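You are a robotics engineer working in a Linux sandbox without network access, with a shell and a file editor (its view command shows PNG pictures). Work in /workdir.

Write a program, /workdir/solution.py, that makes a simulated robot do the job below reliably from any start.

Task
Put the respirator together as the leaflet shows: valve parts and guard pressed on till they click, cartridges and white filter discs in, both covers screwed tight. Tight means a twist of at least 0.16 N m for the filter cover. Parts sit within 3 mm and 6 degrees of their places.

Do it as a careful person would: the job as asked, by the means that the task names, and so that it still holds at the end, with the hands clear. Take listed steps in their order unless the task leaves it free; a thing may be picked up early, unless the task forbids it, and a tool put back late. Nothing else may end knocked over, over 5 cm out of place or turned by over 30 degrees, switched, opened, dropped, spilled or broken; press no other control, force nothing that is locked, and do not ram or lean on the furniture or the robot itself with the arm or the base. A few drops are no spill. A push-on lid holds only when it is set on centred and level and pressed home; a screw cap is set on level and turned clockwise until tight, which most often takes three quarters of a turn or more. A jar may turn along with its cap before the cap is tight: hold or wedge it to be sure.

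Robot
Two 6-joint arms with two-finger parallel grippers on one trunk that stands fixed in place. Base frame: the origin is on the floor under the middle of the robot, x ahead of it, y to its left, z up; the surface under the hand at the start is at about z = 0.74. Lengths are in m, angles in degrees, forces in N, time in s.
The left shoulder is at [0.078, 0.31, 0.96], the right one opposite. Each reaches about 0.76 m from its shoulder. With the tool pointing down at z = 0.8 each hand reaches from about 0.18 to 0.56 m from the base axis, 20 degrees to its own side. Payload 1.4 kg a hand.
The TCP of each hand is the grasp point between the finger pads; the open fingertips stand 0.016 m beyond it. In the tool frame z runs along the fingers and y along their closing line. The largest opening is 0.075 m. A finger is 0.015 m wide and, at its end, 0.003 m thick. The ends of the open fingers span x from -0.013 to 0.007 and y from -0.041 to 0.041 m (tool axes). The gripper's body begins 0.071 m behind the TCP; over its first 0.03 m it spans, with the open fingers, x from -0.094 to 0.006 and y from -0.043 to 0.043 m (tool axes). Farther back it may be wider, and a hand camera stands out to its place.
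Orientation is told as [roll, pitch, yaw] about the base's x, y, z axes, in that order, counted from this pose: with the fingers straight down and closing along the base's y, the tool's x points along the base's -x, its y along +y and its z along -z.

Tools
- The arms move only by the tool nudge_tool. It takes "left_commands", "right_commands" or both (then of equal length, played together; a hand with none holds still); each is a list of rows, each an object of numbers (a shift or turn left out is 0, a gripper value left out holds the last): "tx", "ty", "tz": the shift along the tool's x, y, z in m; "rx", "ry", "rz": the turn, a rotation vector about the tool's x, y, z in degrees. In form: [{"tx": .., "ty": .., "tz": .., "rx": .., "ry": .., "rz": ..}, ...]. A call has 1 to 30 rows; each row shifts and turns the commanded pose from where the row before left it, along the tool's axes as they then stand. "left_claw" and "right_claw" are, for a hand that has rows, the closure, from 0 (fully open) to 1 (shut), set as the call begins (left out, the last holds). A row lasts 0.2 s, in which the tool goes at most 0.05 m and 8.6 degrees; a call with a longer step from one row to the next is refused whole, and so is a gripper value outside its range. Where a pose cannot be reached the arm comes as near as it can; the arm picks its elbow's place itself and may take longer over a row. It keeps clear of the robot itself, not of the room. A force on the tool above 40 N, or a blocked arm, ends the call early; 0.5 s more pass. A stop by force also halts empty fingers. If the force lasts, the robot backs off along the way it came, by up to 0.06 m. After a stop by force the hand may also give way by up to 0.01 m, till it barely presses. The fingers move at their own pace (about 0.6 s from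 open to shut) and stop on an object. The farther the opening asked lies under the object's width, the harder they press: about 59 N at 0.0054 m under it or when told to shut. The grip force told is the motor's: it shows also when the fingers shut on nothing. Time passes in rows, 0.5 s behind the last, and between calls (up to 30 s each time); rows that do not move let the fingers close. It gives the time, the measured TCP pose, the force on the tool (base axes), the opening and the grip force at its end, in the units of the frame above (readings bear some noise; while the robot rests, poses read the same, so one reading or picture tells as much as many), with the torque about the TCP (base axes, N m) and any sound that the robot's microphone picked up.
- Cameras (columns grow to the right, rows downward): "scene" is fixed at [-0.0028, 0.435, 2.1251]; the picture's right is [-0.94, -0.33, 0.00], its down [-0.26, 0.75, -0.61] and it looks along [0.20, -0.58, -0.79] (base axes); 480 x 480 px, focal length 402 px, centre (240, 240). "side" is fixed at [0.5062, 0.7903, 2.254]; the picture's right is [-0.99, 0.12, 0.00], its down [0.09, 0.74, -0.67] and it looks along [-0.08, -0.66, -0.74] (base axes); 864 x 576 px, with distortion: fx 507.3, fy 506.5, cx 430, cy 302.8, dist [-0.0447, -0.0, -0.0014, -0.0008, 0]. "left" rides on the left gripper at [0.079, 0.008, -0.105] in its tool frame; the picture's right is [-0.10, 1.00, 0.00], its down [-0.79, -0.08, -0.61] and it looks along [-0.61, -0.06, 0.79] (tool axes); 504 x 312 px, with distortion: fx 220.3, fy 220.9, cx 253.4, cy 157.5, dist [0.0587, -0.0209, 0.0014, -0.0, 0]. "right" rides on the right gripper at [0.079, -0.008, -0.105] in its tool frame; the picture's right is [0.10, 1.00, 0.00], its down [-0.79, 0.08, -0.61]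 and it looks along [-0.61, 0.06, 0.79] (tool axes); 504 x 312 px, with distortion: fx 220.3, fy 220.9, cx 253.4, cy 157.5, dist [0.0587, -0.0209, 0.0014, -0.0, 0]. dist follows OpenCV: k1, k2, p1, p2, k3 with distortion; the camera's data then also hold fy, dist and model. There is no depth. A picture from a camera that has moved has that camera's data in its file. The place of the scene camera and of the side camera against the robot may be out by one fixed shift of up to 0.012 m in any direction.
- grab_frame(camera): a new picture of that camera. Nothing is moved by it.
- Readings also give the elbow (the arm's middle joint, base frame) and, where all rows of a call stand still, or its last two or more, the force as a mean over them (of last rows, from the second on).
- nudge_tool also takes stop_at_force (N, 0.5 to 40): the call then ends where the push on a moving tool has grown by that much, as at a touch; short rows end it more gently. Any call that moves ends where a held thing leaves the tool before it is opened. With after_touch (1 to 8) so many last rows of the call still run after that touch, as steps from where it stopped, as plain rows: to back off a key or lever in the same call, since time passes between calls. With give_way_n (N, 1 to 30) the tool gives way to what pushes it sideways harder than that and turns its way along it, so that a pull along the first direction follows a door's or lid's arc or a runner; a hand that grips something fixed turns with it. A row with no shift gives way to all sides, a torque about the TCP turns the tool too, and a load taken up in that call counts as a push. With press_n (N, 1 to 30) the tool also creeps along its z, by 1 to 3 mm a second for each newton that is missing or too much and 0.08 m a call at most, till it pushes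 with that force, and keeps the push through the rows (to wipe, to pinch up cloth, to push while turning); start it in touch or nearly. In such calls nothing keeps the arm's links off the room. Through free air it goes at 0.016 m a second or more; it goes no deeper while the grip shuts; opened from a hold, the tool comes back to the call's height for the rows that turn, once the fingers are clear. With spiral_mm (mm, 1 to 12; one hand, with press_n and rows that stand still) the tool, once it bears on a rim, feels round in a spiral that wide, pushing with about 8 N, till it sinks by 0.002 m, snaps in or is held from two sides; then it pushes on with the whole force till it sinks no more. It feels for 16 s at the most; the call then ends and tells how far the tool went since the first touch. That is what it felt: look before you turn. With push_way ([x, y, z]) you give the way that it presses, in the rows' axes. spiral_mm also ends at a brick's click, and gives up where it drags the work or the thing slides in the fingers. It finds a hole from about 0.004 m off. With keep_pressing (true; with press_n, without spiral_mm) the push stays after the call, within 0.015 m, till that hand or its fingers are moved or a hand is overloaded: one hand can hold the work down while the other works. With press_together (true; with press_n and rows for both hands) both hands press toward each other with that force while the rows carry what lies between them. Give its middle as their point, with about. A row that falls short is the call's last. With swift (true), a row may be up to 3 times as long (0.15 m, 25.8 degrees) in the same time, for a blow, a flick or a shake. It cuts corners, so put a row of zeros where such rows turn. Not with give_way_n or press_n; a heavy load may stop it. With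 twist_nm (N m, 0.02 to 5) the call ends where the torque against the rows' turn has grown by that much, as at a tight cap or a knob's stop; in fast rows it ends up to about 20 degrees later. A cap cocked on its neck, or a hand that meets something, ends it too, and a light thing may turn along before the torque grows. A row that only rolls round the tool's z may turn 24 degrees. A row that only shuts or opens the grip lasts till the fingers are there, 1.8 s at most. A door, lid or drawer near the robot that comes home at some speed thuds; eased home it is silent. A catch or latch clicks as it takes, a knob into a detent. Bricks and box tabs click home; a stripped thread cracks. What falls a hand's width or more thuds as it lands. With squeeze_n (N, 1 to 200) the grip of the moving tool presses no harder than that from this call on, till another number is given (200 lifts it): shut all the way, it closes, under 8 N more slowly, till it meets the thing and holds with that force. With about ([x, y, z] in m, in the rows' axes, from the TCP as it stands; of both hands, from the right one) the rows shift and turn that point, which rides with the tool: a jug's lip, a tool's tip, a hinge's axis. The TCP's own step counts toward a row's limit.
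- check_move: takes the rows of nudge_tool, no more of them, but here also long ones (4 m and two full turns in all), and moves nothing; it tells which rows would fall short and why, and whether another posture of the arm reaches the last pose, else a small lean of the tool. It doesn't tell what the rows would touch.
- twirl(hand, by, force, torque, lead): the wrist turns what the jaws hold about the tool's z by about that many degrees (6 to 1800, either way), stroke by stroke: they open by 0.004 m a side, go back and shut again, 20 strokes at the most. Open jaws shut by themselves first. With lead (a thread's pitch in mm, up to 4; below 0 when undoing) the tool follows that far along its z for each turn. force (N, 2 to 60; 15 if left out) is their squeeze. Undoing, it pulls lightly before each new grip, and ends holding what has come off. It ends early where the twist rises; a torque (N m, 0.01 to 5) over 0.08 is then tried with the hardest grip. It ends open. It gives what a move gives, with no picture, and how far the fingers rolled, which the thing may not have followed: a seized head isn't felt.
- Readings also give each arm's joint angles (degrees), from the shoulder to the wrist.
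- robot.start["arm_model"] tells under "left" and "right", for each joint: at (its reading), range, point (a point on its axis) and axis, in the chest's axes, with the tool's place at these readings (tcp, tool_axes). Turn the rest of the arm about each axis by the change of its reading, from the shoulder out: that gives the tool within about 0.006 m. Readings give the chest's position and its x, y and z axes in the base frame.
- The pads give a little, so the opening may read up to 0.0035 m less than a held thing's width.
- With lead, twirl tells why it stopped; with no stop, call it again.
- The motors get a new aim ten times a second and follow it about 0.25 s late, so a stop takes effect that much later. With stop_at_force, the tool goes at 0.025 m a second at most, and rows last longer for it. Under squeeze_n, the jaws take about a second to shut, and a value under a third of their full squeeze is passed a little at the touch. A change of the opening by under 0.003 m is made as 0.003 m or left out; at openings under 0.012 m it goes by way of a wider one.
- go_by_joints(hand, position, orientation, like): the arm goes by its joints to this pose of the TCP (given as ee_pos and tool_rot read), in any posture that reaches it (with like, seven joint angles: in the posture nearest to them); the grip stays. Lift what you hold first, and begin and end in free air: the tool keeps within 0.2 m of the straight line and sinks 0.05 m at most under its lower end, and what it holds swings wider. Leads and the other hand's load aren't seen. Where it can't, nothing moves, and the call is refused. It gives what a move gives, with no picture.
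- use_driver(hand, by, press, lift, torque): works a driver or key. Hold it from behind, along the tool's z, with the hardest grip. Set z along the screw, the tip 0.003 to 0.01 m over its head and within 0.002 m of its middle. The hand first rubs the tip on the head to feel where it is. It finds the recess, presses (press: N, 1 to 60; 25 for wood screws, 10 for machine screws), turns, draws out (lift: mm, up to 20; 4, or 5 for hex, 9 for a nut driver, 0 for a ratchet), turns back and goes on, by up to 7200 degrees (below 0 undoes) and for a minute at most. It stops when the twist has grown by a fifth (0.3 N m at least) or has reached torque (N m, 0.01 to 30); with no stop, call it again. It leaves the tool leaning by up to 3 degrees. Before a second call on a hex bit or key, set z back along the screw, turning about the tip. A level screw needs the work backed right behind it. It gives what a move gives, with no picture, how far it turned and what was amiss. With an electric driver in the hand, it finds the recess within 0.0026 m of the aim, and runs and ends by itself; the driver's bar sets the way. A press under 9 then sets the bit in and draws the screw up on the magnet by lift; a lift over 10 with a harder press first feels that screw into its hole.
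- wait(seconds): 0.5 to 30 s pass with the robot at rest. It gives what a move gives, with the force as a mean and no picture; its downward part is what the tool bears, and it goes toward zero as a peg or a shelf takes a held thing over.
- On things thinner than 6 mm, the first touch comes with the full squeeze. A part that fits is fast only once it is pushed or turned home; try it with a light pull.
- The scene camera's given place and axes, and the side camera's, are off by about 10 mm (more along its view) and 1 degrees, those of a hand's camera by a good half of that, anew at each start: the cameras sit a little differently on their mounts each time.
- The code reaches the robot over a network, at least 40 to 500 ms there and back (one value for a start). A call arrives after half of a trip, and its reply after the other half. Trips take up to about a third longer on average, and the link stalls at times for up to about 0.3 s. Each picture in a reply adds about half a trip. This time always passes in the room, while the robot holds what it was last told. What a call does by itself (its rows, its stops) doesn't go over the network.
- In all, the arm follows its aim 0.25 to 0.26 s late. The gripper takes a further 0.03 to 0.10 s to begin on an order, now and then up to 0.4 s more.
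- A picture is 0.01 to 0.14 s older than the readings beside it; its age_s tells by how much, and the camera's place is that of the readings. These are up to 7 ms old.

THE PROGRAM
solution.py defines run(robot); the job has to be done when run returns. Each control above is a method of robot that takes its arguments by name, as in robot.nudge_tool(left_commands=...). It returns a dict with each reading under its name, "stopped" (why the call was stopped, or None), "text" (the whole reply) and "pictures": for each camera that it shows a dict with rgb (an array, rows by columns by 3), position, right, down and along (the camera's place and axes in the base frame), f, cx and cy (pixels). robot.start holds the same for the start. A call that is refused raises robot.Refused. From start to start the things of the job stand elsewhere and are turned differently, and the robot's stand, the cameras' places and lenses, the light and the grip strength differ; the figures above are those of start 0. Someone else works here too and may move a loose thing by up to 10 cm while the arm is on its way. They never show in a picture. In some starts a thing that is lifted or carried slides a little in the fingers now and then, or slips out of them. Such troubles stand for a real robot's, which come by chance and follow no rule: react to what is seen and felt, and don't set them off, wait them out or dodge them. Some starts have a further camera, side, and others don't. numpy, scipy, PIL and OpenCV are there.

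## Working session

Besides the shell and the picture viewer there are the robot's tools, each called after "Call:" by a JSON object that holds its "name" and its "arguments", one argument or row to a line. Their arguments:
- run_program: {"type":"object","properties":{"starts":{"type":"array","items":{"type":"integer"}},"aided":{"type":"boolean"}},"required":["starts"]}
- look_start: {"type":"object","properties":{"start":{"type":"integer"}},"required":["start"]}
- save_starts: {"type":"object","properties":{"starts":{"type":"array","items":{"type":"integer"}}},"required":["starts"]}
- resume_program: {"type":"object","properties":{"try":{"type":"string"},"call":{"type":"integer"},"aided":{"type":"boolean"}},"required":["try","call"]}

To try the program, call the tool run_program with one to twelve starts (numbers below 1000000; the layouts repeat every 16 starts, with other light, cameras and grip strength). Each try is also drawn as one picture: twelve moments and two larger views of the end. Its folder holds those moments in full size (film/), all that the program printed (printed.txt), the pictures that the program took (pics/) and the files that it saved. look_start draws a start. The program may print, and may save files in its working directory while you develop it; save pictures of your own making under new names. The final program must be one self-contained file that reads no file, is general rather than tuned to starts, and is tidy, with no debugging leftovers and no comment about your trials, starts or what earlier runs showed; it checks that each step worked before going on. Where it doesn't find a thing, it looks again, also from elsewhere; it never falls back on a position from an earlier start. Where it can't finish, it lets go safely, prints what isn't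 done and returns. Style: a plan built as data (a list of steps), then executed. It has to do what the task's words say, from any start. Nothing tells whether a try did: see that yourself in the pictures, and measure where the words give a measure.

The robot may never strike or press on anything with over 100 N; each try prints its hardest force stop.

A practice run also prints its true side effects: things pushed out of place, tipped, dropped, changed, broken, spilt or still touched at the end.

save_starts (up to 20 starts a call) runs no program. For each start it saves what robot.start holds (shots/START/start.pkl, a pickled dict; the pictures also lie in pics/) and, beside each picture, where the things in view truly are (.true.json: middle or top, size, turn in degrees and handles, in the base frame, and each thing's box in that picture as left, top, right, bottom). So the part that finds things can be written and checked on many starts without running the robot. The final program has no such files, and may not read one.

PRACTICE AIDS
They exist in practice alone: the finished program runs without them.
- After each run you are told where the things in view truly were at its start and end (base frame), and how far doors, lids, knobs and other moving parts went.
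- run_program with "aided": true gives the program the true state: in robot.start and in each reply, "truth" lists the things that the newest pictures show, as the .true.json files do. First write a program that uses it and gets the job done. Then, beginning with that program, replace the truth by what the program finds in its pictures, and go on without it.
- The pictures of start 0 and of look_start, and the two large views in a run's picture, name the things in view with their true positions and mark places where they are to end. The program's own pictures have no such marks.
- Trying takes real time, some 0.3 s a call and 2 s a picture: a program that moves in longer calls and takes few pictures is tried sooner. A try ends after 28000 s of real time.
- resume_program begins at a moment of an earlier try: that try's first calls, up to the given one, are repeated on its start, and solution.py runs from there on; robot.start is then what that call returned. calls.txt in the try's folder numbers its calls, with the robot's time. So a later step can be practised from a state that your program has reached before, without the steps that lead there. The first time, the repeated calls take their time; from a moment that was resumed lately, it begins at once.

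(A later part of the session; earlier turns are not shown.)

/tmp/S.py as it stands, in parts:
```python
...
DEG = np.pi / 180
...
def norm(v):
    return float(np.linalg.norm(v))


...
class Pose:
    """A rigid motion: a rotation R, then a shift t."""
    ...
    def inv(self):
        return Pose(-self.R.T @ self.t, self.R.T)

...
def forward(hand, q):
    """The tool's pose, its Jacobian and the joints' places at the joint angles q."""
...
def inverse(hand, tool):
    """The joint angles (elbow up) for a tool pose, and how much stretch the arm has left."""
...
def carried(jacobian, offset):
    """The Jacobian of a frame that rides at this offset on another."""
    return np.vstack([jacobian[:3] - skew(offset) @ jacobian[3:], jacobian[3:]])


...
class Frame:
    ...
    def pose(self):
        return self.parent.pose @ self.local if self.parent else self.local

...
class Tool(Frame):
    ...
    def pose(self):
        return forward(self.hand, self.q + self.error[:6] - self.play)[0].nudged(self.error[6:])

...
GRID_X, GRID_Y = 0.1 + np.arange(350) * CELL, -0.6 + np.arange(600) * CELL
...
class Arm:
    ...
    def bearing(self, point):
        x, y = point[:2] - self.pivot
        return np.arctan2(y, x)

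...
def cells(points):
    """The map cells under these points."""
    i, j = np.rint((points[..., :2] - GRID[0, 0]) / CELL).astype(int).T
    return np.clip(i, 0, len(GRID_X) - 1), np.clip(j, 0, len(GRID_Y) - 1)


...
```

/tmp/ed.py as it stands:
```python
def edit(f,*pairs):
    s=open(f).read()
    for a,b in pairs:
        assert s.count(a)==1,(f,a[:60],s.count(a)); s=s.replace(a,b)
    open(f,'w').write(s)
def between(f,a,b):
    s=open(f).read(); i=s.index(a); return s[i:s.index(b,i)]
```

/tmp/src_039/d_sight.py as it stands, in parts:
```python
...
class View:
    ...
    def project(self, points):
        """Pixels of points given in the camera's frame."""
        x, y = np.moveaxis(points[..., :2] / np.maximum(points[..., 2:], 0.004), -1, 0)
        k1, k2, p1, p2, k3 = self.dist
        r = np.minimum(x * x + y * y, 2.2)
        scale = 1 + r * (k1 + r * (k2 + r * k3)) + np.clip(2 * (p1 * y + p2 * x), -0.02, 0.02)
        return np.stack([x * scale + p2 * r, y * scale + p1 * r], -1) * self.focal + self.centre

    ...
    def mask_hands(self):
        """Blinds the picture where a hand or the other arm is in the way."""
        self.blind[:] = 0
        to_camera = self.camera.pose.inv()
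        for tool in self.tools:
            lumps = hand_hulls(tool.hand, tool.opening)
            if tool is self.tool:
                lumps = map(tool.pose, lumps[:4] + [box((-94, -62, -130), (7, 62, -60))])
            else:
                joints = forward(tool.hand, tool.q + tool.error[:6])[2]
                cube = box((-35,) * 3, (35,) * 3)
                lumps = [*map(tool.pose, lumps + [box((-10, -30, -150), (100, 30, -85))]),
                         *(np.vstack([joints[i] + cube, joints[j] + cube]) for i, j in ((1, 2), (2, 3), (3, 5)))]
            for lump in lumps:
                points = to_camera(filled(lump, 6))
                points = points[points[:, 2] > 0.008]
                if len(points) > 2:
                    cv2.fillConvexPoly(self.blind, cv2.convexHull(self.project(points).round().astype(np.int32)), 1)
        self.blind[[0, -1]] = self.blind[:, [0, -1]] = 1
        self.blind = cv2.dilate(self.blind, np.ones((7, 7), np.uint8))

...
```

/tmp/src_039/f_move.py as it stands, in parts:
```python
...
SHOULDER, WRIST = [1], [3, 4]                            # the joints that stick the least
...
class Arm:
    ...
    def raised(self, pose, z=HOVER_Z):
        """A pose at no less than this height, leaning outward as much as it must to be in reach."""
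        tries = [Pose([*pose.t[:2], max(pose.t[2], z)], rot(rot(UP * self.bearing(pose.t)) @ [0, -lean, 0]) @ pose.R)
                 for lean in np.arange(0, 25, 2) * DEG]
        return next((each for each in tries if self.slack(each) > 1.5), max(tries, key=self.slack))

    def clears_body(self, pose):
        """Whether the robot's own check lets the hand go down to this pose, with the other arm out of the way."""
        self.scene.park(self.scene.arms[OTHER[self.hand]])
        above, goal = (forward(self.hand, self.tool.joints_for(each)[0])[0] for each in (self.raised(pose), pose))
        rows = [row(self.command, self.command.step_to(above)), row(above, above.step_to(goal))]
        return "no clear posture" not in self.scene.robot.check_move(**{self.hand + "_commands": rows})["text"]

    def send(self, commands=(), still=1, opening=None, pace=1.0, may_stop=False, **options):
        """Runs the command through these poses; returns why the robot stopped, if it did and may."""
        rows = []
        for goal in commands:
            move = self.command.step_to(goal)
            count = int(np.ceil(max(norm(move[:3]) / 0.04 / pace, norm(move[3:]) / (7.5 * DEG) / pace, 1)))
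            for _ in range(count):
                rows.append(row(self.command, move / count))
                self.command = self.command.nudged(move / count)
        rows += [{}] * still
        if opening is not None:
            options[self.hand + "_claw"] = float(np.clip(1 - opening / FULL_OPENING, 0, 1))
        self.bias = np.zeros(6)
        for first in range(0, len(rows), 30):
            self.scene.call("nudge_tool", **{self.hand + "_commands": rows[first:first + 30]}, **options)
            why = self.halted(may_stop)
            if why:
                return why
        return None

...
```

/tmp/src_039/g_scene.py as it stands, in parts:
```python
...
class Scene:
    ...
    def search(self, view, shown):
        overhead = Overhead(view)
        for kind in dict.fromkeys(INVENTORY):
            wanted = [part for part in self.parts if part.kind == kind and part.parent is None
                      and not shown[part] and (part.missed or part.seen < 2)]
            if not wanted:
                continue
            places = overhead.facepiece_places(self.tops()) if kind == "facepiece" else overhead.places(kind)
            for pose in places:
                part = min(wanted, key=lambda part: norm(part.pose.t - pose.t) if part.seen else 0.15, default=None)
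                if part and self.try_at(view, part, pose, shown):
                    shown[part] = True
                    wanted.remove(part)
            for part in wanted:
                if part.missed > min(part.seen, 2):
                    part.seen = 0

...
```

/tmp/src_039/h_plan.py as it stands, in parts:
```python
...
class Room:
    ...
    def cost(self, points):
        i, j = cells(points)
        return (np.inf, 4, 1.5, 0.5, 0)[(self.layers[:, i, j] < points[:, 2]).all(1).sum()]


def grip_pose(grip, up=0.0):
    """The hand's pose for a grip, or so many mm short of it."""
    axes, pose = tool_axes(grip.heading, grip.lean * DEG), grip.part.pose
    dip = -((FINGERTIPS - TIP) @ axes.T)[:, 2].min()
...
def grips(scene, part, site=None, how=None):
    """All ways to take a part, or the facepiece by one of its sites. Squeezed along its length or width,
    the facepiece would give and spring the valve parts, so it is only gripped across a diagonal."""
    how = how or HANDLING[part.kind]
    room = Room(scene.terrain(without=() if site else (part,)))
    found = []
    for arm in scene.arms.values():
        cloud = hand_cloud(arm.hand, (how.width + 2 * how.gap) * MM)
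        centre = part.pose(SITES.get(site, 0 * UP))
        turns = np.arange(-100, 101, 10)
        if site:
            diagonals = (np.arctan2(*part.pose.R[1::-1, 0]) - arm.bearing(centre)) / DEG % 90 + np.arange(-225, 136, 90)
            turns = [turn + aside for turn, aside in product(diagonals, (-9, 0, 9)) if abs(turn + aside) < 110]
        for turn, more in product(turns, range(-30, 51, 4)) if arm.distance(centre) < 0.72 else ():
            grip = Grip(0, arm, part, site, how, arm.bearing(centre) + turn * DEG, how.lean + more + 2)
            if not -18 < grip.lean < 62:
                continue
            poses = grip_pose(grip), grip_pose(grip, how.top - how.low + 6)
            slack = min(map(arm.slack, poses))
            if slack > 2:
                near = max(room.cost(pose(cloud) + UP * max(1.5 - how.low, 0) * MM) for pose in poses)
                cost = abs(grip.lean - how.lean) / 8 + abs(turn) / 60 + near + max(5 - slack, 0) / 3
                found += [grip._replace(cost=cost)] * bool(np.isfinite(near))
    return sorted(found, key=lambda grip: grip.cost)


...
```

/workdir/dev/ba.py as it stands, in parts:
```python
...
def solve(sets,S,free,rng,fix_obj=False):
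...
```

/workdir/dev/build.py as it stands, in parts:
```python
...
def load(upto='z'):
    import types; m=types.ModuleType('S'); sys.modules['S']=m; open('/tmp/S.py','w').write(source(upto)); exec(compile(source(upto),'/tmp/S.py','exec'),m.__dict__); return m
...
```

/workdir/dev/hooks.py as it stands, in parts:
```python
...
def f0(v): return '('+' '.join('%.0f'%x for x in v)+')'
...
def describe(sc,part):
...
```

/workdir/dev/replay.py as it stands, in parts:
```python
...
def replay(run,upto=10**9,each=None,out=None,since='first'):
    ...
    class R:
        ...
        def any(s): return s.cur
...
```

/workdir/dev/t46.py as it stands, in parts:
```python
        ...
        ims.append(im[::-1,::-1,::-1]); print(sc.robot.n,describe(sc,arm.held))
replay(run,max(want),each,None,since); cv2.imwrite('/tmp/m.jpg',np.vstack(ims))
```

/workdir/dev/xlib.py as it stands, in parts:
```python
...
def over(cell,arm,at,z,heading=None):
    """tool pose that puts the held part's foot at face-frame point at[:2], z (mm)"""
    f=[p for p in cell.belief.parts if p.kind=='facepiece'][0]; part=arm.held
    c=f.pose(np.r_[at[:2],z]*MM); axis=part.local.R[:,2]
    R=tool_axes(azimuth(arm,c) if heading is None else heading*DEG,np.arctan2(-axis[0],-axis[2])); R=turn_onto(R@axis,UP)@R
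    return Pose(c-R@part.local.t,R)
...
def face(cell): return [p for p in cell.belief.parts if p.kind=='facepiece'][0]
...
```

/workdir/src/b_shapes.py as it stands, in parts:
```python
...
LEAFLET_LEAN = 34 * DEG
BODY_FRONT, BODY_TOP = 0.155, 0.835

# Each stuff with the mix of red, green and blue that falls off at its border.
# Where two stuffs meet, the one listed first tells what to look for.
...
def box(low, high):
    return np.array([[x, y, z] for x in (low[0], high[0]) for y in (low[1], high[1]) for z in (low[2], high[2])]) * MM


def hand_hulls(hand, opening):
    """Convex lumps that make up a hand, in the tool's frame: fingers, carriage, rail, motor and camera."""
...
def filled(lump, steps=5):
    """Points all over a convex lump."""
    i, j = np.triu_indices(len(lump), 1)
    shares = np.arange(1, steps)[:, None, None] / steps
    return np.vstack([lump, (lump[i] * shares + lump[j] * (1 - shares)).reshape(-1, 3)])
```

```bash
cd /workdir && cat dev/hooks.py dev/build.py dev/ed.py dev/res.py dev/lg.sh dev/replay.py
```

```text
import pickle,os,time,traceback,sys
np.set_printoptions(precision=1,suppress=True,linewidth=220)
KIND={'respirator facepiece':'facepiece','valve seat':'seat','orange valve disc':'orange','valve guard':'guard','blue valve disc':'blue','filter cartridge':'cartridge','white filter disc':'white','filter cover':'cover'}
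LOG=open('log.txt','w')
def note(*a): print(*a,file=LOG,flush=True)
class Spy:
    def __init__(s,robot): s.robot=robot; s.start=robot.start; s.Refused=robot.Refused; s.n=0; s.seen=[]; s.log=[('start',{},s.slim(robot.start))]; s.eat(robot.start)
    def slim(s,r):
        r=dict(r)
        if r.get('pictures'): r['pictures']={c:{**p,'rgb':cv2.imencode('.png',p['rgb'][...,::-1])[1].tobytes()} for c,p in r['pictures'].items()}
        return r
    def eat(s,r):
        if r.get('truth'): s.seen=r['truth']
    def __getattr__(s,name):
        f=getattr(s.robot,name)
        def g(**kw):
            try: r=f(**kw)
            except s.Refused as e: s.log.append((name,kw,{'refused':str(e)})); note('   REFUSED',name,e); raise
            s.n+=1; s.eat(r); s.log.append((name,kw,s.slim(r)))
            extra={k:v for k,v in r.items() if k not in('pictures','truth','text','taken','stops so far','time','chest position','chest axes') and not k.startswith(('left_','right_')) and 'joints allow' not in k and v is not None}
            if extra and name!='check_move': note('   #%d'%s.n,name,extra)
            return r
        return g
    def save(s): pickle.dump(s.log,open('log.pkl','wb'))
def overlay(v,name,sc=2):
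    im=cv2.resize(np.clip(255*(v.rgb/255)**0.75*(1-0.15*v.blind[...,None]),0,255).astype(np.uint8),None,fx=sc,fy=sc,interpolation=cv2.INTER_CUBIC)
    for p in v.belief.parts:
        pose=p.against(v.camera)[0]; X,n,s=v.outline(p,pose)
        if len(X):
            for u in v.project(pose(X)): cv2.circle(im,tuple(np.round((u+.5)*sc-.5).astype(int)),0,(255,0,0),-1)
    cv2.imwrite(name+'.jpg',im[::-1,::-1,::-1])
def truth_of(sc,part):
    c=[t for t in sc.robot.seen if KIND.get(t['name'])==part.kind]
    return min(c,key=lambda t:norm(t['centre']-part.middle)) if c else None
def f1(v): return '('+' '.join('%.1f'%x for x in v)+')'
def f0(v): return '('+' '.join('%.0f'%x for x in v)+')'
def yaw(R): return np.degrees(np.arctan2(R[1,0],R[0,0]))
def tilt(R): return np.degrees(np.arccos(min(1,R[2,2])))
def describe(sc,part):
    f=sc.face; t=truth_of(sc,part); tf=truth_of(sc,f); s=part.kind[:4]; rel=part.against(f)[0]
    site=min(SITES.values(),key=lambda x:norm(x[:2]-rel.t[:2]))
    if part is not f and norm(site[:2]-rel.t[:2])<0.015:
        s+=' on'+f1((rel.t-site)*1000)+' t%.1f'%tilt(rel.R)
        if t and tf: s+=' true'+f1((rot(-UP*tf['yaw']*DEG)@(np.array(t['centre'])-tf['centre'])+[0,0,0.039-HEIGHT[part.kind]/2]-site)*1000)+' t%d'%t['tilt']+(' y%d'%((t['yaw']-tf['yaw'])%360) if part.kind=='cover' else '')
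    else:
        s+=f0(part.middle*1000)+' t%.0f'%tilt(part.pose.R)+(' y%.0f'%yaw(part.pose.R) if part is f else '')
        if t: s+=' err'+f0((part.middle-t['centre'])*1000)+' t%d'%t['tilt']+(' y%d'%t['yaw'] if part is f else '')
    return s
SHARES={}
_measure=View.measure
def measure_(v,part,*a,**k):
    r=_measure(v,part,*a,**k)
    if not a: SHARES.setdefault(part,[]).append('-' if r is None else '%d%s'%(100*v.found[part].mean(),'' if r else '!'))
    return r
View.measure=measure_
_watch=watch
def watch(sc,arm,*parts,**k):
    SHARES.clear(); fr=sys._getframe(2); bad=True
    try: r=_watch(sc,arm,*parts,**k); bad=False; return r
    finally:
        note('#%d %s:%d %s'%(sc.robot.n,fr.f_code.co_name,fr.f_lineno,arm.hand[0]),' | '.join(describe(sc,p)+' s'+','.join(SHARES.get(p,[])) for p in parts+tuple(q for q in sc.parts if q not in parts and (q is arm.held or q.site and not q.firm))),'F'+f0(sc.reply.get(arm.hand+'_mean force',arm.reading('ft_force'))),'w%.1f'%(1000*arm.tool.opening))
        if bad: overlay(sc.view,'v%04d'%sc.robot.n)
_look=Scene.look
def look_(sc,arm,search=False):
    r=_look(sc,arm,search)
    if search: note('#%d search %s'%(sc.robot.n,arm.hand[0]),' '.join('%s%d/%d'%(p.kind[:2],p.seen,p.missed) for p in sc.parts if not p.site))
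    return r
Scene.look=look_
def traced(name,say=lambda *a,**k:''):
    f=globals()[name]
    def g(*a,**k):
        sc=next((x for x in a if isinstance(x,Scene)),None) or a[0].scene
        note('>> #%d %s'%(sc.robot.n,name),say(*a,**k),'t=%.0f real=%.0f'%(sc.reply['time'],time.time()-T0))
        if name in('fit','tighten'): STATES[sc.robot.n]=dump_state(sc)
        try: return f(*a,**k)
        except Trouble as e: note('!! #%d %s: %s'%(sc.robot.n,name,e)); raise
    globals()[name]=g; return f,g
T0=time.time(); STATES={}; RESUME=None
def dump_state(sc):
    F=sc.belief.frames; ix=lambda x:None if x is None else F.index(x)
    fr=[{k:(('@',v.t.copy(),v.R.copy()) if isinstance(v,Pose) else v) for k,v in vars(f).items() if k not in('belief','parent','camera','slot')} for f in F]
    return dict(cov=sc.belief.cov.copy(),fr=fr,par=[ix(f.parent) for f in F],held={h:ix(a.held) for h,a in sc.arms.items()},ground=sc.ground,cmd={h:(a.command.t,a.command.R,a.command_known) for h,a in sc.arms.items()})
def load_state(sc,d):
    F=sc.belief.frames; sc.belief.cov=d['cov']; sc.ground=d['ground']; sc.board=Pose()
    for f,v,p in zip(F,d['fr'],d['par']):
        vars(f).update({k:Pose(x[1],x[2]) if isinstance(x,tuple) else x for k,x in v.items()}); f.parent=None if p is None else F[p]
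    for h,a in sc.arms.items():
        a.held=None if d['held'][h] is None else F[d['held'][h]]; a.command=Pose(*d['cmd'][h][:2]); a.command_known=d['cmd'][h][2]
        note('resumed',h,'joints off',(inverse(h,read_pose(sc.reply,h))[0]-a.tool.q)/DEG)
swap=dict([traced('take',lambda sc,g:'%s %s lean %d turn %d cost %.1f'%(g.arm.hand,g.part.kind,g.lean,(g.heading-g.arm.bearing(g.part.pose.t))/DEG,g.cost)),
  traced('put_down',lambda sc,a,p,*z:f0(p.t*1000)),traced('lower_in',lambda sc,a,s:s+' in hand'+f1(a.held.local.t*1000)+f0(a.held.local.R[:,2]*57.3)),traced('press_home'),traced('catch_thread'),traced('set_fork'),traced('stroke',lambda sc,s,c,o,**k:'%s lean %d %d deg, turned %d fork %d'%(s.arm.hand,s.lean,(s.first-s.last)/DEG+.5,c.turned/DEG,s.fork[2])),traced('recover'),traced('find'),
  traced('fit',lambda sc,s:s.text),traced('tighten')])
PLAN=[s._replace(skill=swap.get(s.skill,s.skill),finish=swap.get(s.finish,s.finish)) for s in PLAN]
_trim=Arm.trim
def trim_(arm,pose,point,*a,**k):
    n=arm.scene.robot.n; m0=arm.miss(pose,point); m=_trim(arm,pose,point,*a,**k); b=rot(-UP*arm.bearing(pose.t)); note('     trim',f1(b@m0*1000),'->',f1(b@m*1000),arm.scene.robot.n-n); return m
Arm.trim=trim_
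def wrap_(name):
    f=getattr(Arm,name)
    def g(arm,pose,point,*a,**k):
        n=arm.scene.robot.n; m0=arm.miss(pose,point); r=f(arm,pose,point,*a,**k); b=rot(-UP*arm.bearing(pose.t))
        if arm.scene.robot.n>n: note('     '+name,f1(b@m0*1000),'->',f1(b@arm.miss(pose,point)*1000),arm.scene.robot.n-n)
        return r
    setattr(Arm,name,g)
wrap_('line_up'); wrap_('sink')
_send=Arm.send
def send_(arm,*a,**k):
    p=arm.tool.pose
    try: return _send(arm,*a,**k)
    finally:
        who=sys._getframe(1).f_code.co_name; sc=arm.scene; who=sys._getframe(2).f_code.co_name if who=='send2_' else who
        if who in('steady','press_home','sweep','come_round','catch_thread'):
            t=truth_of(sc,sc.face); note('     #%d %s'%(sc.robot.n,who),'F'+f1(sc.reply.get(arm.hand+'_mean force',arm.reading('ft_force'))),'Tz %.2f'%arm.reading('torque')[2],'moved'+f1((arm.tool.pose.t-p.t)*1000),'yaw %.0f'%yaw(arm.tool.pose.R@p.R.T),'w%.1f'%(1000*arm.tool.opening),'g%.0f'%arm.reading('grip_force'))
Arm.send=send_
_exact=Arm.send_exactly
def exact_(arm,*a,**k):
    p=arm.tool.pose
    try: return _exact(arm,*a,**k)
    finally:
        who=sys._getframe(1).f_code.co_name; sc=arm.scene
        if who in('relax','lower_in'): note('     #%d %s'%(sc.robot.n,who),'F'+f1(arm.reading('ft_force')),'Tz %.2f'%arm.reading('torque')[2],'moved'+f1((arm.tool.pose.t-p.t)*1000),'yaw %.0f'%yaw(arm.tool.pose.R@p.R.T))
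Arm.send_exactly=exact_
OPS=[]; DEPTH=[0]; SC=[]
def ident(x):
    sc=SC[0]
    if isinstance(x,Part): return ('@part',sc.parts.index(x))
    if isinstance(x,Tool): return ('@tool',x.hand)
    if isinstance(x,Arm): return ('@arm',x.hand)
    if isinstance(x,Belief): return ('@belief',0)
    if isinstance(x,Scene): return ('@scene',0)
    if isinstance(x,Pose): return ('@pose',x.t.copy(),x.R.copy())
    return x
def recorded(owner,name):
    f=getattr(owner,name) if owner else globals()[name]
    def g(*a,**k):
        if SC and not DEPTH[0]:
            sc=SC[0]; fr=sys._getframe(1)
            OPS.append((name,len(sc.robot.log),[ident(x) for x in a],k,[(p.site,p.seen,p.firm) for p in sc.parts],{h:ident(x.held) for h,x in sc.arms.items()},fr.f_code.co_name,fr.f_lineno))
        DEPTH[0]+=1
        try: return f(*a,**k)
        finally: DEPTH[0]-=1
    if owner: setattr(owner,name,g)
    else: globals()[name]=g
for o,n in ((Frame,'loosen'),(Frame,'hand_to'),(Frame,'restart'),(Scene,'look'),(Scene,'level'),(Scene,'settle'),(Belief,'observe'),(None,'watch')): recorded(o,n)
_tloosen=Tool.loosen
_init=Scene.__init__
def init_(sc,robot):
    _init(sc,robot)
    if RESUME:
        import base64,zlib; load_state(sc,pickle.loads(zlib.decompress(base64.b85decode(RESUME))))
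    STATES['first']=dump_state(sc); SC.append(sc)
Scene.__init__=init_
MAX_TROUBLES=6; TROUBLES=[]
_attempt=attempt
def attempt(sc,text,*a):
    ok=_attempt(sc,text,*a)
    if not ok: TROUBLES.append(text)
    if len(TROUBLES)>MAX_TROUBLES: raise KeyboardInterrupt
    return ok
_run=run
def run(robot):
    spy=Spy(robot)
    try: _run(spy)
    except KeyboardInterrupt: note("!! ABORTED"); print("ABORTED")
    except Exception: note(traceback.format_exc()); raise
    finally: note('END real=%.0f calls=%d'%(time.time()-T0,spy.n)); spy.save(); pickle.dump((OPS,SC[0].ground),open('ops.pkl','wb')); pickle.dump(STATES,open('states.pkl','wb'))
import glob,sys
def source(upto='z',extra=()):
    return '\n'.join(open(f).read() for f in sorted(glob.glob('/workdir/src/?_*.py')) if f.split('/')[-1][0]<=upto)+''.join('\n'+open(f).read() for f in extra)
def load(upto='z'):
    import types; m=types.ModuleType('S'); sys.modules['S']=m; open('/tmp/S.py','w').write(source(upto)); exec(compile(source(upto),'/tmp/S.py','exec'),m.__dict__); return m
if __name__=='__main__':
    open('/workdir/solution.py','w').write(source(sys.argv[1] if len(sys.argv)>1 else 'z',sys.argv[2:]))
def edit(f,*pairs):
    s=open(f).read()
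    for a,b in pairs:
        assert s.count(a)==1,(f,a[:60],s.count(a)); s=s.replace(a,b)
    open(f,'w').write(s)
def between(f,a,b):
    s=open(f).read(); i=s.index(a); return s[i:s.index(b,i)]
"""res.py run call [extra.py] : builds solution.py so that it resumes this run at this call"""
import sys,os,pickle,base64,zlib; sys.path.insert(0,'/workdir/dev'); os.environ['FIRMW']='1'
RUN,n=sys.argv[1],int(sys.argv[2]); cache=f'/tmp/state_{RUN}_{n}.pkl'
if os.path.exists(f'/workdir/runs/{RUN}/states.pkl'): st=pickle.load(open(f'/workdir/runs/{RUN}/states.pkl','rb'))[n]
elif os.path.exists(cache): st=pickle.load(open(cache,'rb'))
else:
    from replay import *
    sc=replay(RUN,n)
    for p in sc.parts: p.firm=bool(p.site)
    src=open('/workdir/dev/jq.py').read(); exec(src[src.index('def track'):src.index('if __name__')])
    for h,a in sc.arms.items(): a.command=[c for k,_,c,_,_ in track(RUN,h) if k<=n][-1]; a.command_known=True
    st=dump_state(sc); pickle.dump(st,open(cache,'wb')); print([(p.kind,p.site,p.seen) for p in sc.parts])
import build
open('/workdir/solution.py','w').write(build.source('z',['/workdir/dev/hooks.py']+sys.argv[3:])+'\nRESUME=%r\n'%base64.b85encode(zlib.compress(pickle.dumps(st))))
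#!/bin/bash
# lg.sh run from to : log lines between call numbers
awk -v a=$2 -v b=$3 '{ if (match($0,/#[0-9]+/)) n=substr($0,RSTART+1,RLENGTH-1)+0; if (n>=a && n<=b) print }' /workdir/runs/$1/log.txt | sed -E 's/face\([^|]*err\([^)]*\) (t[0-9]+ y-?[0-9]+)/f \1/; s/lower_in/li/; s/^ +/ /' | cut -c1-${4:-170}
"""replay.py run [upto] : re-runs the estimator on a logged try with the present sources; writes /tmp/rp_<run>.txt and .pkl"""
import sys,os,pickle,io; sys.path.insert(0,'/workdir/dev')
import build; S=build.load('z')
src=open('/workdir/dev/hooks.py').read(); src=src[:src.index('_watch=watch')].replace("LOG=open('log.txt','w')","")
exec(src,S.__dict__); H=open('/workdir/dev/hooks.py').read(); exec(H[H.index('def dump_state'):H.index('swap=dict')],S.__dict__); S.note=lambda *a:None; from S import *
def replay(run,upto=10**9,each=None,out=None,since='first'):
    L=pickle.load(open(f'/workdir/runs/{run}/log.pkl','rb')); OPS,ground=pickle.load(open(f'/workdir/runs/{run}/ops.pkl','rb'))
    class R:
        start=L[0][2]; i=1; seen=[]; n=0
        def next(s):
            name,kw,r=L[s.i]; s.i+=1; s.n+='refused' not in r
            if r.get('truth'): s.seen=r['truth']
            return name,r
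        def grab_frame(s,camera):
            name,r=s.next(); assert name=='grab_frame'; p=r['pictures'][camera]
            return {'pictures':{camera:{**p,'rgb':cv2.imdecode(np.frombuffer(p['rgb'],np.uint8),1)[...,::-1]}}}
        def any(s): return s.cur
    rb=R(); sc=Scene(rb); sc.ground=ground; rec=[]; fresh={}
    if run>='031' and (st:=pickle.load(open(f'/workdir/runs/{run}/states.pkl','rb'))[since])['ground'] is not None:
        while since!='first' and rb.n<since:
            nm,r=rb.next()
            if 'time' in r: rb.cur=r; sc.call('any')
        load_state(sc,st)
    OPS=[o for o in OPS if o[1]>rb.i or since=='first']
    def obj(x):
        if isinstance(x,tuple) and x and isinstance(x[0],str) and x[0][0]=='@':
            return {'@part':lambda:sc.parts[x[1]],'@tool':lambda:sc.arms[x[1]].tool,'@arm':lambda:sc.arms[x[1]],'@scene':lambda:sc,'@belief':lambda:sc.belief,'@pose':lambda:Pose(x[1],x[2])}[x[0]]()
        return x
    for name,at,a,k,state,held,who,line in OPS:
        if sum('refused' not in x[2] for x in L[1:at])>=upto+(each is not None): break
        while rb.i<at:
            nm,r=rb.next()
            if 'time' in r: rb.cur=r; sc.call('any')
        if rb.n>upto: break
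        a=[obj(x) for x in a]
        for p,st in zip(sc.parts,state):
            was=p.firm; p.site=st[0]; p.firm=st[2] if len(st)>2 else bool(p.site and p.kind!='cover' and fresh.get(p,0)<=0)
            if run<'031' and p.kind=='white' and p.site and not getattr(p,'pinned',0) and who not in('leave_on','let_go'):
                p.pinned=1; p.restart(Pose([*p.local.t[:2],0.0935]),doubt((0.7,0.7,0.2),0.2) if not os.environ.get('FIRMW') else doubt(0,0),sc.face)
            if os.environ.get('FIRMW') and getattr(p,'pinned',0) and p.site: p.firm=True
        if run<'031' and os.environ.get('CALM') and who=='lower_in' and name=='loosen' and (h:=next(x.held for x in sc.arms.values() if x.held)).against(sc.face)[0].t[2]>{'cover':.082,'white':.097,'cartridge':.08,'guard':.06}.get(h.kind,0): continue
        for h,x in held.items(): sc.arms[h].held=obj(x)
        if name=='restart': fresh[a[0]]=2
        if name=='watch':
            SHARES.clear(); bad=''
            try: S.watch(*a,**k)
            except Trouble as e: bad=' !!'
            for p in fresh: fresh[p]-=1
            txt='#%d %s %s '%(rb.n,who,a[1].hand[0])+' | '.join(describe(sc,p)+' s'+','.join(SHARES.get(p,[])) for p in a[2:]+[q for q in sc.parts if q not in a[2:] and (q is a[1].held or who=='leave_on' and q.site and not q.firm)])+bad
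            if out: print(txt,file=out,flush=True)
            if each: each(sc,who,a[1],a[2:]+[q for q in sc.parts if q not in a[2:] and (q is a[1].held or who=='leave_on' and q.site and not q.firm)],bad)
        else:
            getattr(a[0],name)(*a[1:],**k)
            if name=='look' and out: print('#%d search'%rb.n,' '.join('%s%d/%d'%(p.kind[:2],p.seen,p.missed) for p in sc.parts if not p.site),file=out,flush=True)
    while rb.n<upto<10**9 and rb.i<len(L):
        nm,r=rb.next()
        if 'time' in r: rb.cur=r; sc.call('any')
    return sc
def true_rel(sc,part):
    t=truth_of(sc,part); tf=truth_of(sc,sc.face)
    if t and tf: return rot(-UP*tf['yaw']*DEG)@(np.array(t['centre'])-tf['centre'])+[0,0,0.039-HEIGHT[part.kind]/2]
def biases(run,upto=10**9):
    rows=[]
    def each(sc,who,arm,parts,bad):
        for p in parts:
            if p is not sc.face and p.parent is not None and (tr:=true_rel(sc,p)) is not None and tr[2]<0.105 and tr[2]>0.045:
                rel=p.against(sc.face)[0]; d=sc.face.pose.R@(rel(UP*HEIGHT[p.kind]/2)-UP*HEIGHT[p.kind]/2-tr); b=arm.bearing(p.pose.t)
                if truth_of(sc,sc.face)['tilt']==0: rows.append((p.kind,'held' if p is arm.held else 'on',arm.hand,rot(-UP*b)@d*1000,np.mean(sc.view.found.get(p,np.nan)),np.mean(sc.view.found.get(sc.face,np.nan))))
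    replay(run,upto,each,open('/tmp/rp_%s.txt'%run,'w')); pickle.dump(rows,open('/tmp/rp_%s.pkl'%run,'wb')); return rows
def table(rows):
    for key in dict.fromkeys(r[:3] for r in rows):
        x=[r for r in rows if r[:3]==key]; d=np.array([r[3] for r in x]); print('%-9s %-4s %-5s n%3d  out/side/z'%(*key,len(x)),f1(d.mean(0)),'sd',f1(d.std(0)),'share min %.2f face %.2f'%(np.nanmin([r[4] for r in x]+[1]),np.nanmin([r[5] for r in x]+[1])))
if __name__=='__main__':
    table(biases(sys.argv[1],int(sys.argv[2]) if len(sys.argv)>2 else 10**9))
```

View /workdir/start0/pics/000_side.png

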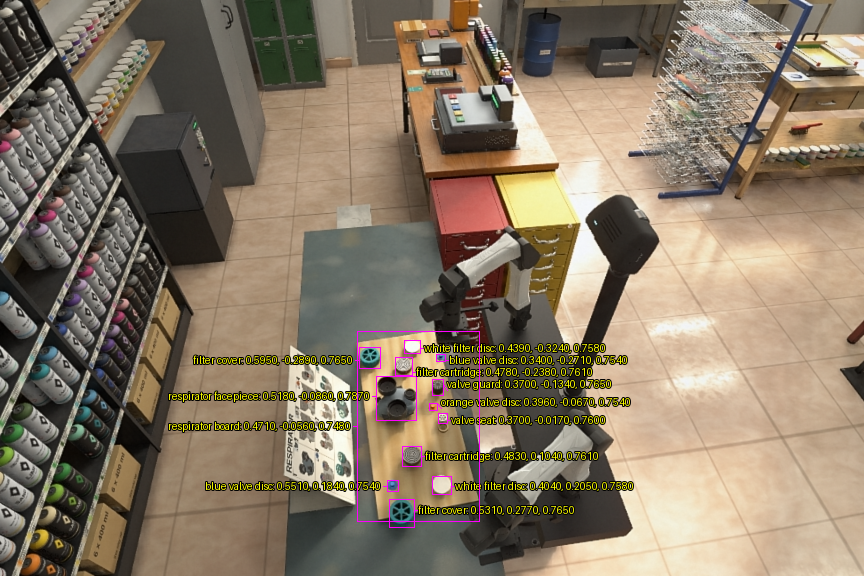

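View /workdir/runs/039_start25/v0352.jpg

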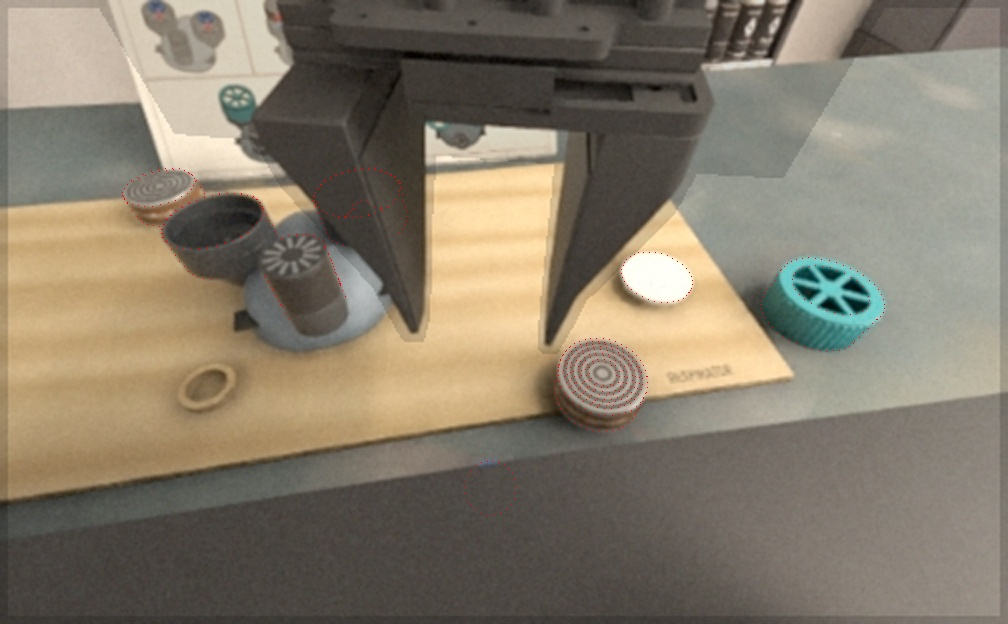

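```bash
cd /workdir && cp -r src /tmp/src_042 && cat > /tmp/e1.py <<'EOF'
import sys; sys.path.insert(0,'/workdir/dev')
from ed import *
edit('src/f_move.py',
 ('def send(self, commands=(), still=1,','def send(self, commands=(), still=4,'),
 ('''        """Runs the command through these poses; returns why the robot stopped, if it did and may."""''',
  '''        """Runs the command through these poses and lets the arm swing out; returns why the robot stopped,
        if it did and may."""'''),
 ('''    def clears_body(self, pose):''',
  '''    def over(self, pose, point, place):
        """The pose with a point of the hand at this place, from which shoulder and wrist alone lead to the given one."""
        q = inverse(self.hand, pose)[0]
        for _ in range(3):
            now, jacobian, _ = forward(self.hand, q)
            levers = carried(jacobian, now.R @ point)[:3, SHOULDER + WRIST]
            q[SHOULDER + WRIST] += np.linalg.solve(levers, place - now(point))
        return self.raised(forward(self.hand, q)[0], 0)

    def clears_body(self, pose):'''))
edit('src/b_shapes.py',
 ('BODY_FRONT, BODY_TOP = 0.155, 0.835\n',
  'BODY_FRONT, BODY_TOP = 0.155, 0.835\nBODY_DECK = np.array([*product(np.linspace(-0.1, BODY_FRONT, 18), np.linspace(-0.45, 0.45, 46), [BODY_TOP])])\n'))
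edit('src/d_sight.py',
 (between('src/d_sight.py','        """Blinds the picture where','        self.blind[[0, -1]]'),
  '''        """Blinds the picture where a hand, the other arm or the robot's body is in the way."""
        self.blind[:] = 0
        to_camera, clouds = self.camera.pose.inv(), [BODY_DECK]
        for tool in self.tools:
            lumps = hand_hulls(tool.hand, tool.opening)
            if tool is self.tool:
                lumps = map(tool.pose, lumps[:4] + [box((-94, -62, -130), (7, 62, -60))])
            else:
                joints = forward(tool.hand, tool.q + tool.error[:6])[2]
                cube = box((-35,) * 3, (35,) * 3)
                lumps = [*map(tool.pose, lumps + [box((-10, -30, -150), (100, 30, -85))]),
                         *(np.vstack([joints[i] + cube, joints[j] + cube]) for i, j in ((1, 2), (2, 3), (3, 5)))]
            clouds += [filled(lump, 6) for lump in lumps]
        for points in map(to_camera, clouds):
            points = points[points[:, 2] > 0.008]
            if len(points) > 2:
                cv2.fillConvexPoly(self.blind, cv2.convexHull(self.project(points).round().astype(np.int32)), 1)
'''))
edit('src/g_scene.py',
 ('''            if not wanted:
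                continue
''','''            if not wanted or kind == "guard" and (self.face.missed or not self.face.seen):
                continue    # the facepiece's port looks like the guard
'''))
EOF
python3 /tmp/e1.py && cat dev/t32.py && cat dev/wh2.py
```

```text
from replay import *
H=open('/workdir/dev/hooks.py').read(); exec(H[H.index('def overlay'):H.index('def truth_of')])
run=sys.argv[1]; since=int(sys.argv[2]); want=list(map(int,sys.argv[3:]))
def each(sc,who,arm,parts,bad):
    n=sc.robot.n
    if n in want:
        print(n,who,describe(sc,sc.face),[(p.kind,s) for p,s in SHARES.items()],bad); overlay(sc.view,'/tmp/o%d'%n,1.5)
replay(run,max(want),each,None,since)
import pickle,sys,numpy as np
d=sys.argv[1]; L=pickle.load(open(f'/workdir/runs/{d}/log.pkl','rb')); n=0; last={}; ev=[]
for name,kw,r in L[1:]:
    n+='refused' not in r
    if name!='grab_frame':
        rows=[v for k,v in kw.items() if k.endswith('commands')]; c=[v for k,v in kw.items() if k.endswith('claw')]
        ev.append('j' if name=='go_by_joints' else 'c' if name=='check_move' else ('open' if c[0]<.9 else 'shut%d'%kw.get('squeeze_n',0)) if c else 'N%d'%len(rows[0])); continue
    T=r.get('truth') or []; f=[t for t in T if 'facep' in t['name']]
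    if not f: continue
    f=f[0]; a=np.radians(f['yaw']); R=np.array([[np.cos(a),np.sin(a)],[-np.sin(a),np.cos(a)]]); now=dict(last); now['f']=(round(f['centre'][0]*1000),round(f['centre'][1]*1000),f['yaw'],f['tilt'])
    for t in T:
        for nm,z in (('white filter',0.056),('filter cart',0.040)):
            if nm in t['name'] and abs(t['centre'][2]-f['centre'][2]-z)<0.003:
                p=R@(np.array(t['centre'][:2])-f['centre'][:2])*1000; k=int(p[0]<0); now[nm[0]+str(k)]=(*np.round(p-[48*(1-2*k),10],1).tolist(),int((t['yaw']-f['yaw'])%360),round((t['centre'][2]-f['centre'][2])*1000))
    if now!=last: print(n,''.join(e if len(e)==1 else ' '+e+' ' for e in ev)[-60:],'|',' '.join(f'{k}{now[k]}' for k in sorted(now)).replace(',','')); ev=[]
    last=now
```

```bash
cd /workdir && export OMP_NUM_THREADS=1; python3 - <<'EOF'
import pickle
st=pickle.load(open('/workdir/runs/039_start25/states.pkl','rb')); print(list(st))
EOF
for r in 17 20 26 27 28 29 30 31; do echo "== $r"; python3 dev/wh2.py 039_start$r | grep w0 | grep w1 | sed -E 's/^([0-9]+).*(w0\([^)]*\)) (w1\([^)]*\))/\1 \2 \3/' | awk '{k=$2 $3 $6 $7; if (k!=l) print; l=k}' | (head -1; echo ...; tail -1); done; grep -E '^>> .*(lower_in|catch|set_fork)' runs/039_start27/log.txt | cut -c1-100 | tail -8
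```

```text
['first', 28, 35, 94, 147, 214, 335, 342, 352, 362, 372, 382]
== 17
659 w0(0.6 -0.5 53 56) w1(0.6 2.5 5 56)
...
== 20
1044 w0(-0.4 1.7 26 56) w1(-0.4 0.3 328 57)
...
== 26
743 w0(0.3 -0.6 21 56) w1(0.0 0.0 321 57)
...
== 27
623 w0(0.6 0.5 18 56) w1(-0.1 0.4 311 56)
...
== 28
701 w0(1.0 -1.2 10 56) w1(-1.7 -0.4 311 58)
...
== 29
694 w0(0.6 0.5 135 56) w1(-1.5 1.6 198 56)
...
== 30
697 w0(0.7 1.0 123 59) w1(-0.4 0.2 190 56)
...
== 31
783 w0(0.2 -0.1 131 56) w1(0.2 0.8 211 57)
...
>> #555 lower_in first cup in hand(-0.0 -0.4 13.4)(-9 1 -57) t=608 real=956
>> #608 lower_in second cup in hand(1.4 0.1 14.2)(-9 1 -57) t=663 real=1024
>> #658 lower_in first cup in hand(-1.7 -0.2 27.0)(-6 0 -57) t=717 real=1082
>> #825 catch_thread  t=860 real=1380
>> #862 lower_in second cup in hand(1.8 0.7 27.1)(-8 -2 -57) t=903 real=1437
>> #894 catch_thread  t=932 real=1488
>> #904 set_fork  t=950 real=1513
>> #1069 set_fork  t=1190 real=1938
```

```bash
cd /workdir && export OMP_NUM_THREADS=1; cat > dev/wh3.py <<'EOF'
"""wh3.py runs : true offsets of the whites (mm) at the phases of a try"""
import pickle,sys,re,numpy as np
for d in sys.argv[1:]:
    L=pickle.load(open(f'/workdir/runs/{d}/log.pkl','rb')); n=0; now={}; hist={}
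    for name,kw,r in L[1:]:
        n+='refused' not in r
        T=r.get('truth') or []; f=[t for t in T if 'facep' in t['name']]
        if f and name=='grab_frame' and f[0]['tilt']<2:
            f=f[0]; a=np.radians(f['yaw']); R=np.array([[np.cos(a),np.sin(a)],[-np.sin(a),np.cos(a)]])
            for t in T:
                if 'white filter' in t['name'] and abs(t['centre'][2]-f['centre'][2]-0.056)<0.003:
                    p=R@(np.array(t['centre'][:2])-f['centre'][:2])*1000; k=int(p[0]<0); hist.setdefault(k,[]).append((n,p-[48*(1-2*k),10.3]))
    marks=[(int(m[1]),m[2]) for m in re.finditer(r'^>> #(\d+) (fit set one cover|fit set the other cover|tighten)',open(f'/workdir/runs/{d}/log.txt').read(),re.M)]+[(10**6,'end')]
    out=[]
    for k in sorted(hist):
        s=[]
        for m,_ in marks:
            h=[p for n,p in hist[k] if n<=m][-2:]
            s.append('%.1f'%np.linalg.norm(np.mean(h,0)) if h else '-')
        out.append(' '.join(s))
    print(d,' | '.join(out))
EOF
python3 dev/wh3.py 039_start{17,20,26,27,28,29,30,31}; python3 dev/t32.py 039_start25 342 352
```

```text
039_start17 1.0 0.6 0.6 0.6 0.9 0.7 | 2.3 2.6 2.6 2.6 2.9 2.7
039_start20 1.4 0.5 0.7 1.2 1.5 | 1.7 1.0 0.6 0.6 0.7
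039_start26 1.0 0.5 0.5 0.4 0.7 | 0.9 0.3 3.5 3.7 2.9
039_start27 0.6 3.8 1.9 2.2 1.6 | 0.2 4.9 3.0 3.5 3.4
039_start28 1.8 1.4 1.5 0.4 0.3 0.2 | 3.3 1.6 1.4 1.6 0.8 0.6
039_start29 1.3 1.0 1.1 2.4 2.2 | 2.0 0.6 0.5 0.7 0.5
039_start30 1.1 1.6 3.3 3.2 3.2 | 0.5 0.5 1.1 1.3 1.2
039_start31 0.5 1.5 1.2 1.1 0.5 | 0.5 0.5 0.4 0.5 0.5
352 take face(370 -78 788) t1 y-77 err(-3 6 1) t0 y-78 [('facepiece', ['91']), ('cover', ['-', '-']), ('cover', ['96']), ('cartridge', ['65']), ('cartridge', ['94']), ('white', ['-', '-']), ('white', ['100']), ('blue', ['23!', '23!', '31!'])]  !!
```

View /tmp/o352.jpg

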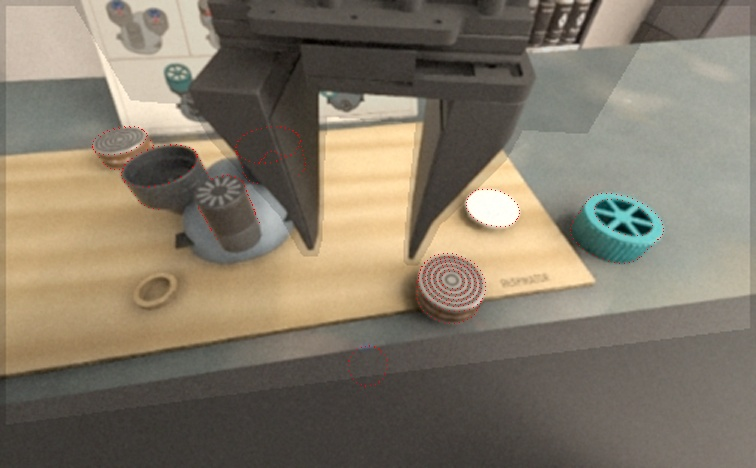

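```bash
cd /workdir && export OMP_NUM_THREADS=1; cat > dev/t49.py <<'EOF'
from replay import *
import sys
run=sys.argv[1]; since=int(sys.argv[2]); upto=int(sys.argv[3]); ims=[]
def each(sc,who,arm,parts,bad):
    v=sc.view; E=v.camera.pose
    if E.t[0]<0.2 and len(ims)<6 and (not ims or norm(E.t-ims[-1][0])>0.02):
        im=np.ascontiguousarray(np.clip(255*(v.rgb/255)**0.6,0,255).astype(np.uint8))
        for x,z,c in ((0.155,0.835,(255,0,0)),(0.165,0.835,(0,255,0)),(0.175,0.82,(0,0,255))):
            P=E.inv()(np.c_[np.full(90,x),np.linspace(-.45,.45,90),np.full(90,z)]); P=P[P[:,2]>0.01]
            for u in v.project(P): cv2.circle(im,tuple(np.round(u).astype(int)),1,c,-1)
        ims.append((E.t,im[::-1,::-1,::-1])); print(sc.robot.n,who,f0(E.t*1000))
replay(run,upto,each,None,since)
I=[i for _,i in ims]; I+=[I[0]*0]*(len(I)%2); cv2.imwrite('/tmp/m.jpg',np.vstack([np.hstack(I[i:i+2]) for i in range(0,len(I),2)]))
EOF
python3 dev/t49.py 039_start25 35 362
```

```text
150 take (200 -234 1005)
154 take (199 -234 899)
342 take (101 -207 1022)
```

View /tmp/m.jpg

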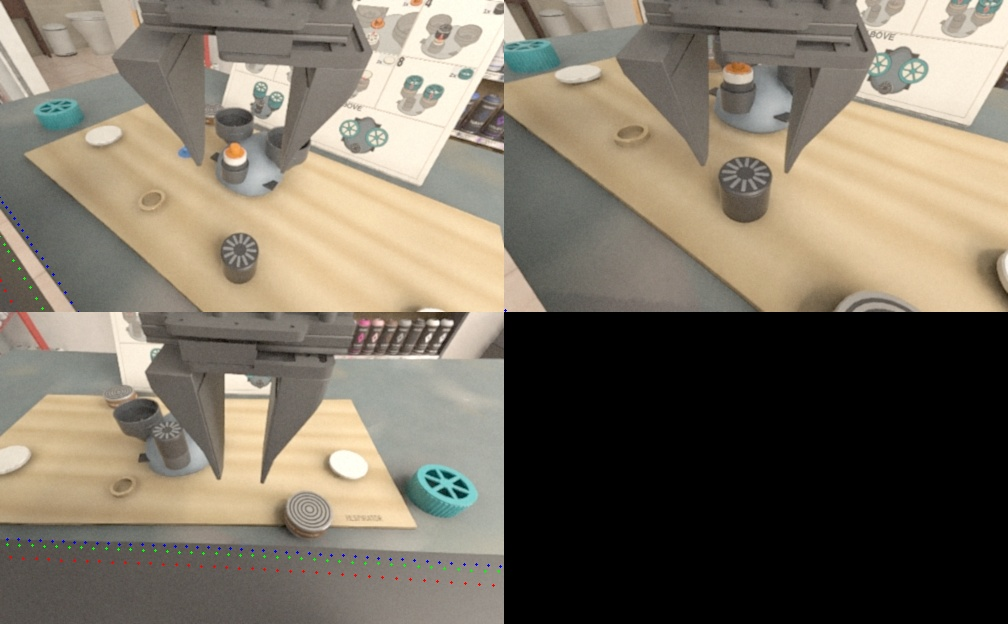

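```bash
cd /workdir && export OMP_NUM_THREADS=1; cat > /tmp/e2.py <<'EOF'
import sys; sys.path.insert(0,'/workdir/dev')
from ed import *
edit('src/b_shapes.py',('BODY_FRONT, BODY_TOP = 0.155, 0.835','BODY_FRONT, BODY_TOP = 0.17, 0.853'))
edit('src/h_plan.py',
 ('''        return (np.inf, 4, 1.5, 0.5, 0)[(self.layers[:, i, j] < points[:, 2]).all(1).sum()]
''','''        return (np.inf, 4, 1.5, 0.5, 0)[(self.layers[:, i, j] < points[:, 2]).all(1).sum()]

    def hides(self, point, eye):
        points = np.linspace(point, eye, 40)[5:]
        return (self.layers[1][cells(points)] > points[:, 2]).any()
'''),
 ('''                cost = abs(grip.lean - how.lean) / 8 + abs(turn) / 60 + near + max(5 - slack, 0) / 3
''','''                hidden = not site and room.hides(part.middle, poses[1](arm.tool.camera.local.t))
                cost = abs(grip.lean - how.lean) / 8 + abs(turn) / 60 + near + 25 * hidden + max(5 - slack, 0) / 3
'''))
EOF
python3 /tmp/e2.py; cat > dev/t50.py <<'EOF'
from replay import *
sc=replay('039_start25',336,None,None,335)
sc.ground[GRID_X<BODY_FRONT]=BODY_TOP
for p in sc.parts:
    if p.kind=='blue':
        print(describe(sc,p))
        for g in grips(sc,p)[:8]: print(g.arm.hand,g.lean,'turn %.0f'%((g.heading-g.arm.bearing(p.pose.t))/DEG),'cost %.1f'%g.cost)
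p=[p for p in sc.parts if p.kind=='blue' and p.pose.t[0]<.25][0]
for x in (.18,.19,.2,.21,.22,.24):
  for y in (-.3,-.2,-.1,0):
    p.local=Pose([x,y,.74]); G=grips(sc,p); print(x,y,len(G),[(g.arm.hand[0],g.lean,round((g.heading-g.arm.bearing(p.pose.t))/DEG),round(g.cost,1)) for g in G[:2]])
EOF
python3 dev/t50.py; python3 - <<'EOF'
import glob,json
xs=[]
for f in sorted(glob.glob('/workdir/shots/*/pics/*scene*.true.json'))[:40]:
    T=json.load(open(f)); T=T if isinstance(T,list) else T.get('things',T)
    c=[(t['centre'][0],t['centre'][1],t['name']) for t in T if 'centre' in t and 'board' not in t['name']]
    if c: xs.append(min(c))
print(sorted(xs)[:12])
EOF
```

```text
blue on(0.0 -0.3 54.0) t0.0 true(-0.0 -1.1 54.0) t0
blue(195 -198 747) t0 err(0 2 1) t0
right -2 turn -40 cost 28.2
right -6 turn -30 cost 28.5
right -2 turn -30 cost 28.5
right -6 turn -40 cost 28.7
right -10 turn -30 cost 29.0
right -10 turn -40 cost 29.2
right -10 turn -50 cost 29.3
right -6 turn -50 cost 29.3
0.18 -0.3 1 [('r', -6, 0, np.float64(32.0))]
0.18 -0.2 2 [('r', -6, -40, np.float64(32.7)), ('r', -10, -40, np.float64(33.2))]
0.18 -0.1 3 [('r', -6, -60, np.float64(33.0)), ('r', -10, -60, np.float64(33.5))]
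0.18 0 2 [('l', -10, 70, np.float64(33.7)), ('r', -10, -70, np.float64(33.7))]
0.19 -0.3 3 [('r', -2, 0, np.float64(31.5)), ('r', -2, -10, np.float64(31.7))]
0.19 -0.2 12 [('r', -6, -40, np.float64(28.7)), ('r', -2, -40, np.float64(28.7))]
0.19 -0.1 7 [('r', -2, -60, np.float64(29.0)), ('l', -2, 70, np.float64(29.2))]
0.19 0 18 [('l', -6, 70, np.float64(29.2)), ('l', -2, 70, np.float64(29.2))]
0.2 -0.3 0 []
0.2 -0.2 21 [('r', -2, -30, np.float64(28.0)), ('r', -2, -40, np.float64(28.2))]
0.2 -0.1 1 [('l', -10, 40, np.float64(30.7))]
0.2 0 32 [('l', -2, 60, np.float64(28.5)), ('r', -2, -60, np.float64(28.5))]
0.21 -0.3 0 []
0.21 -0.2 32 [('r', -10, 0, np.float64(3.5)), ('r', -10, 10, np.float64(4.2))]
0.21 -0.1 7 [('l', -6, 30, np.float64(5.0)), ('l', -10, 30, np.float64(5.5))]
0.21 0 37 [('r', -10, -30, np.float64(8.0)), ('l', -10, 40, np.float64(8.2))]
0.22 -0.3 0 []
0.22 -0.2 20 [('r', -10, -30, np.float64(4.5)), ('r', -10, -20, np.float64(5.3))]
0.22 -0.1 0 []
0.22 0 0 []
0.24 -0.3 0 []
0.24 -0.2 0 []
0.24 -0.1 0 []
0.24 0 0 []
[(0.195, -0.2, 'blue valve disc'), (0.258, -0.084, 'filter cover'), (0.262, -0.056, 'filter cartridge'), (0.266, 0.094, 'filter cartridge'), (0.268, 0.221, 'blue valve disc'), (0.277, -0.37, 'filter cartridge'), (0.291, 0.141, 'blue valve disc'), (0.3, 0.007, 'filter cartridge'), (0.302, 0.028, 'blue valve disc'), (0.303, -0.173, 'filter cartridge'), (0.307, -0.176, 'blue valve disc'), (0.309, -0.145, 'valve guard')]
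```

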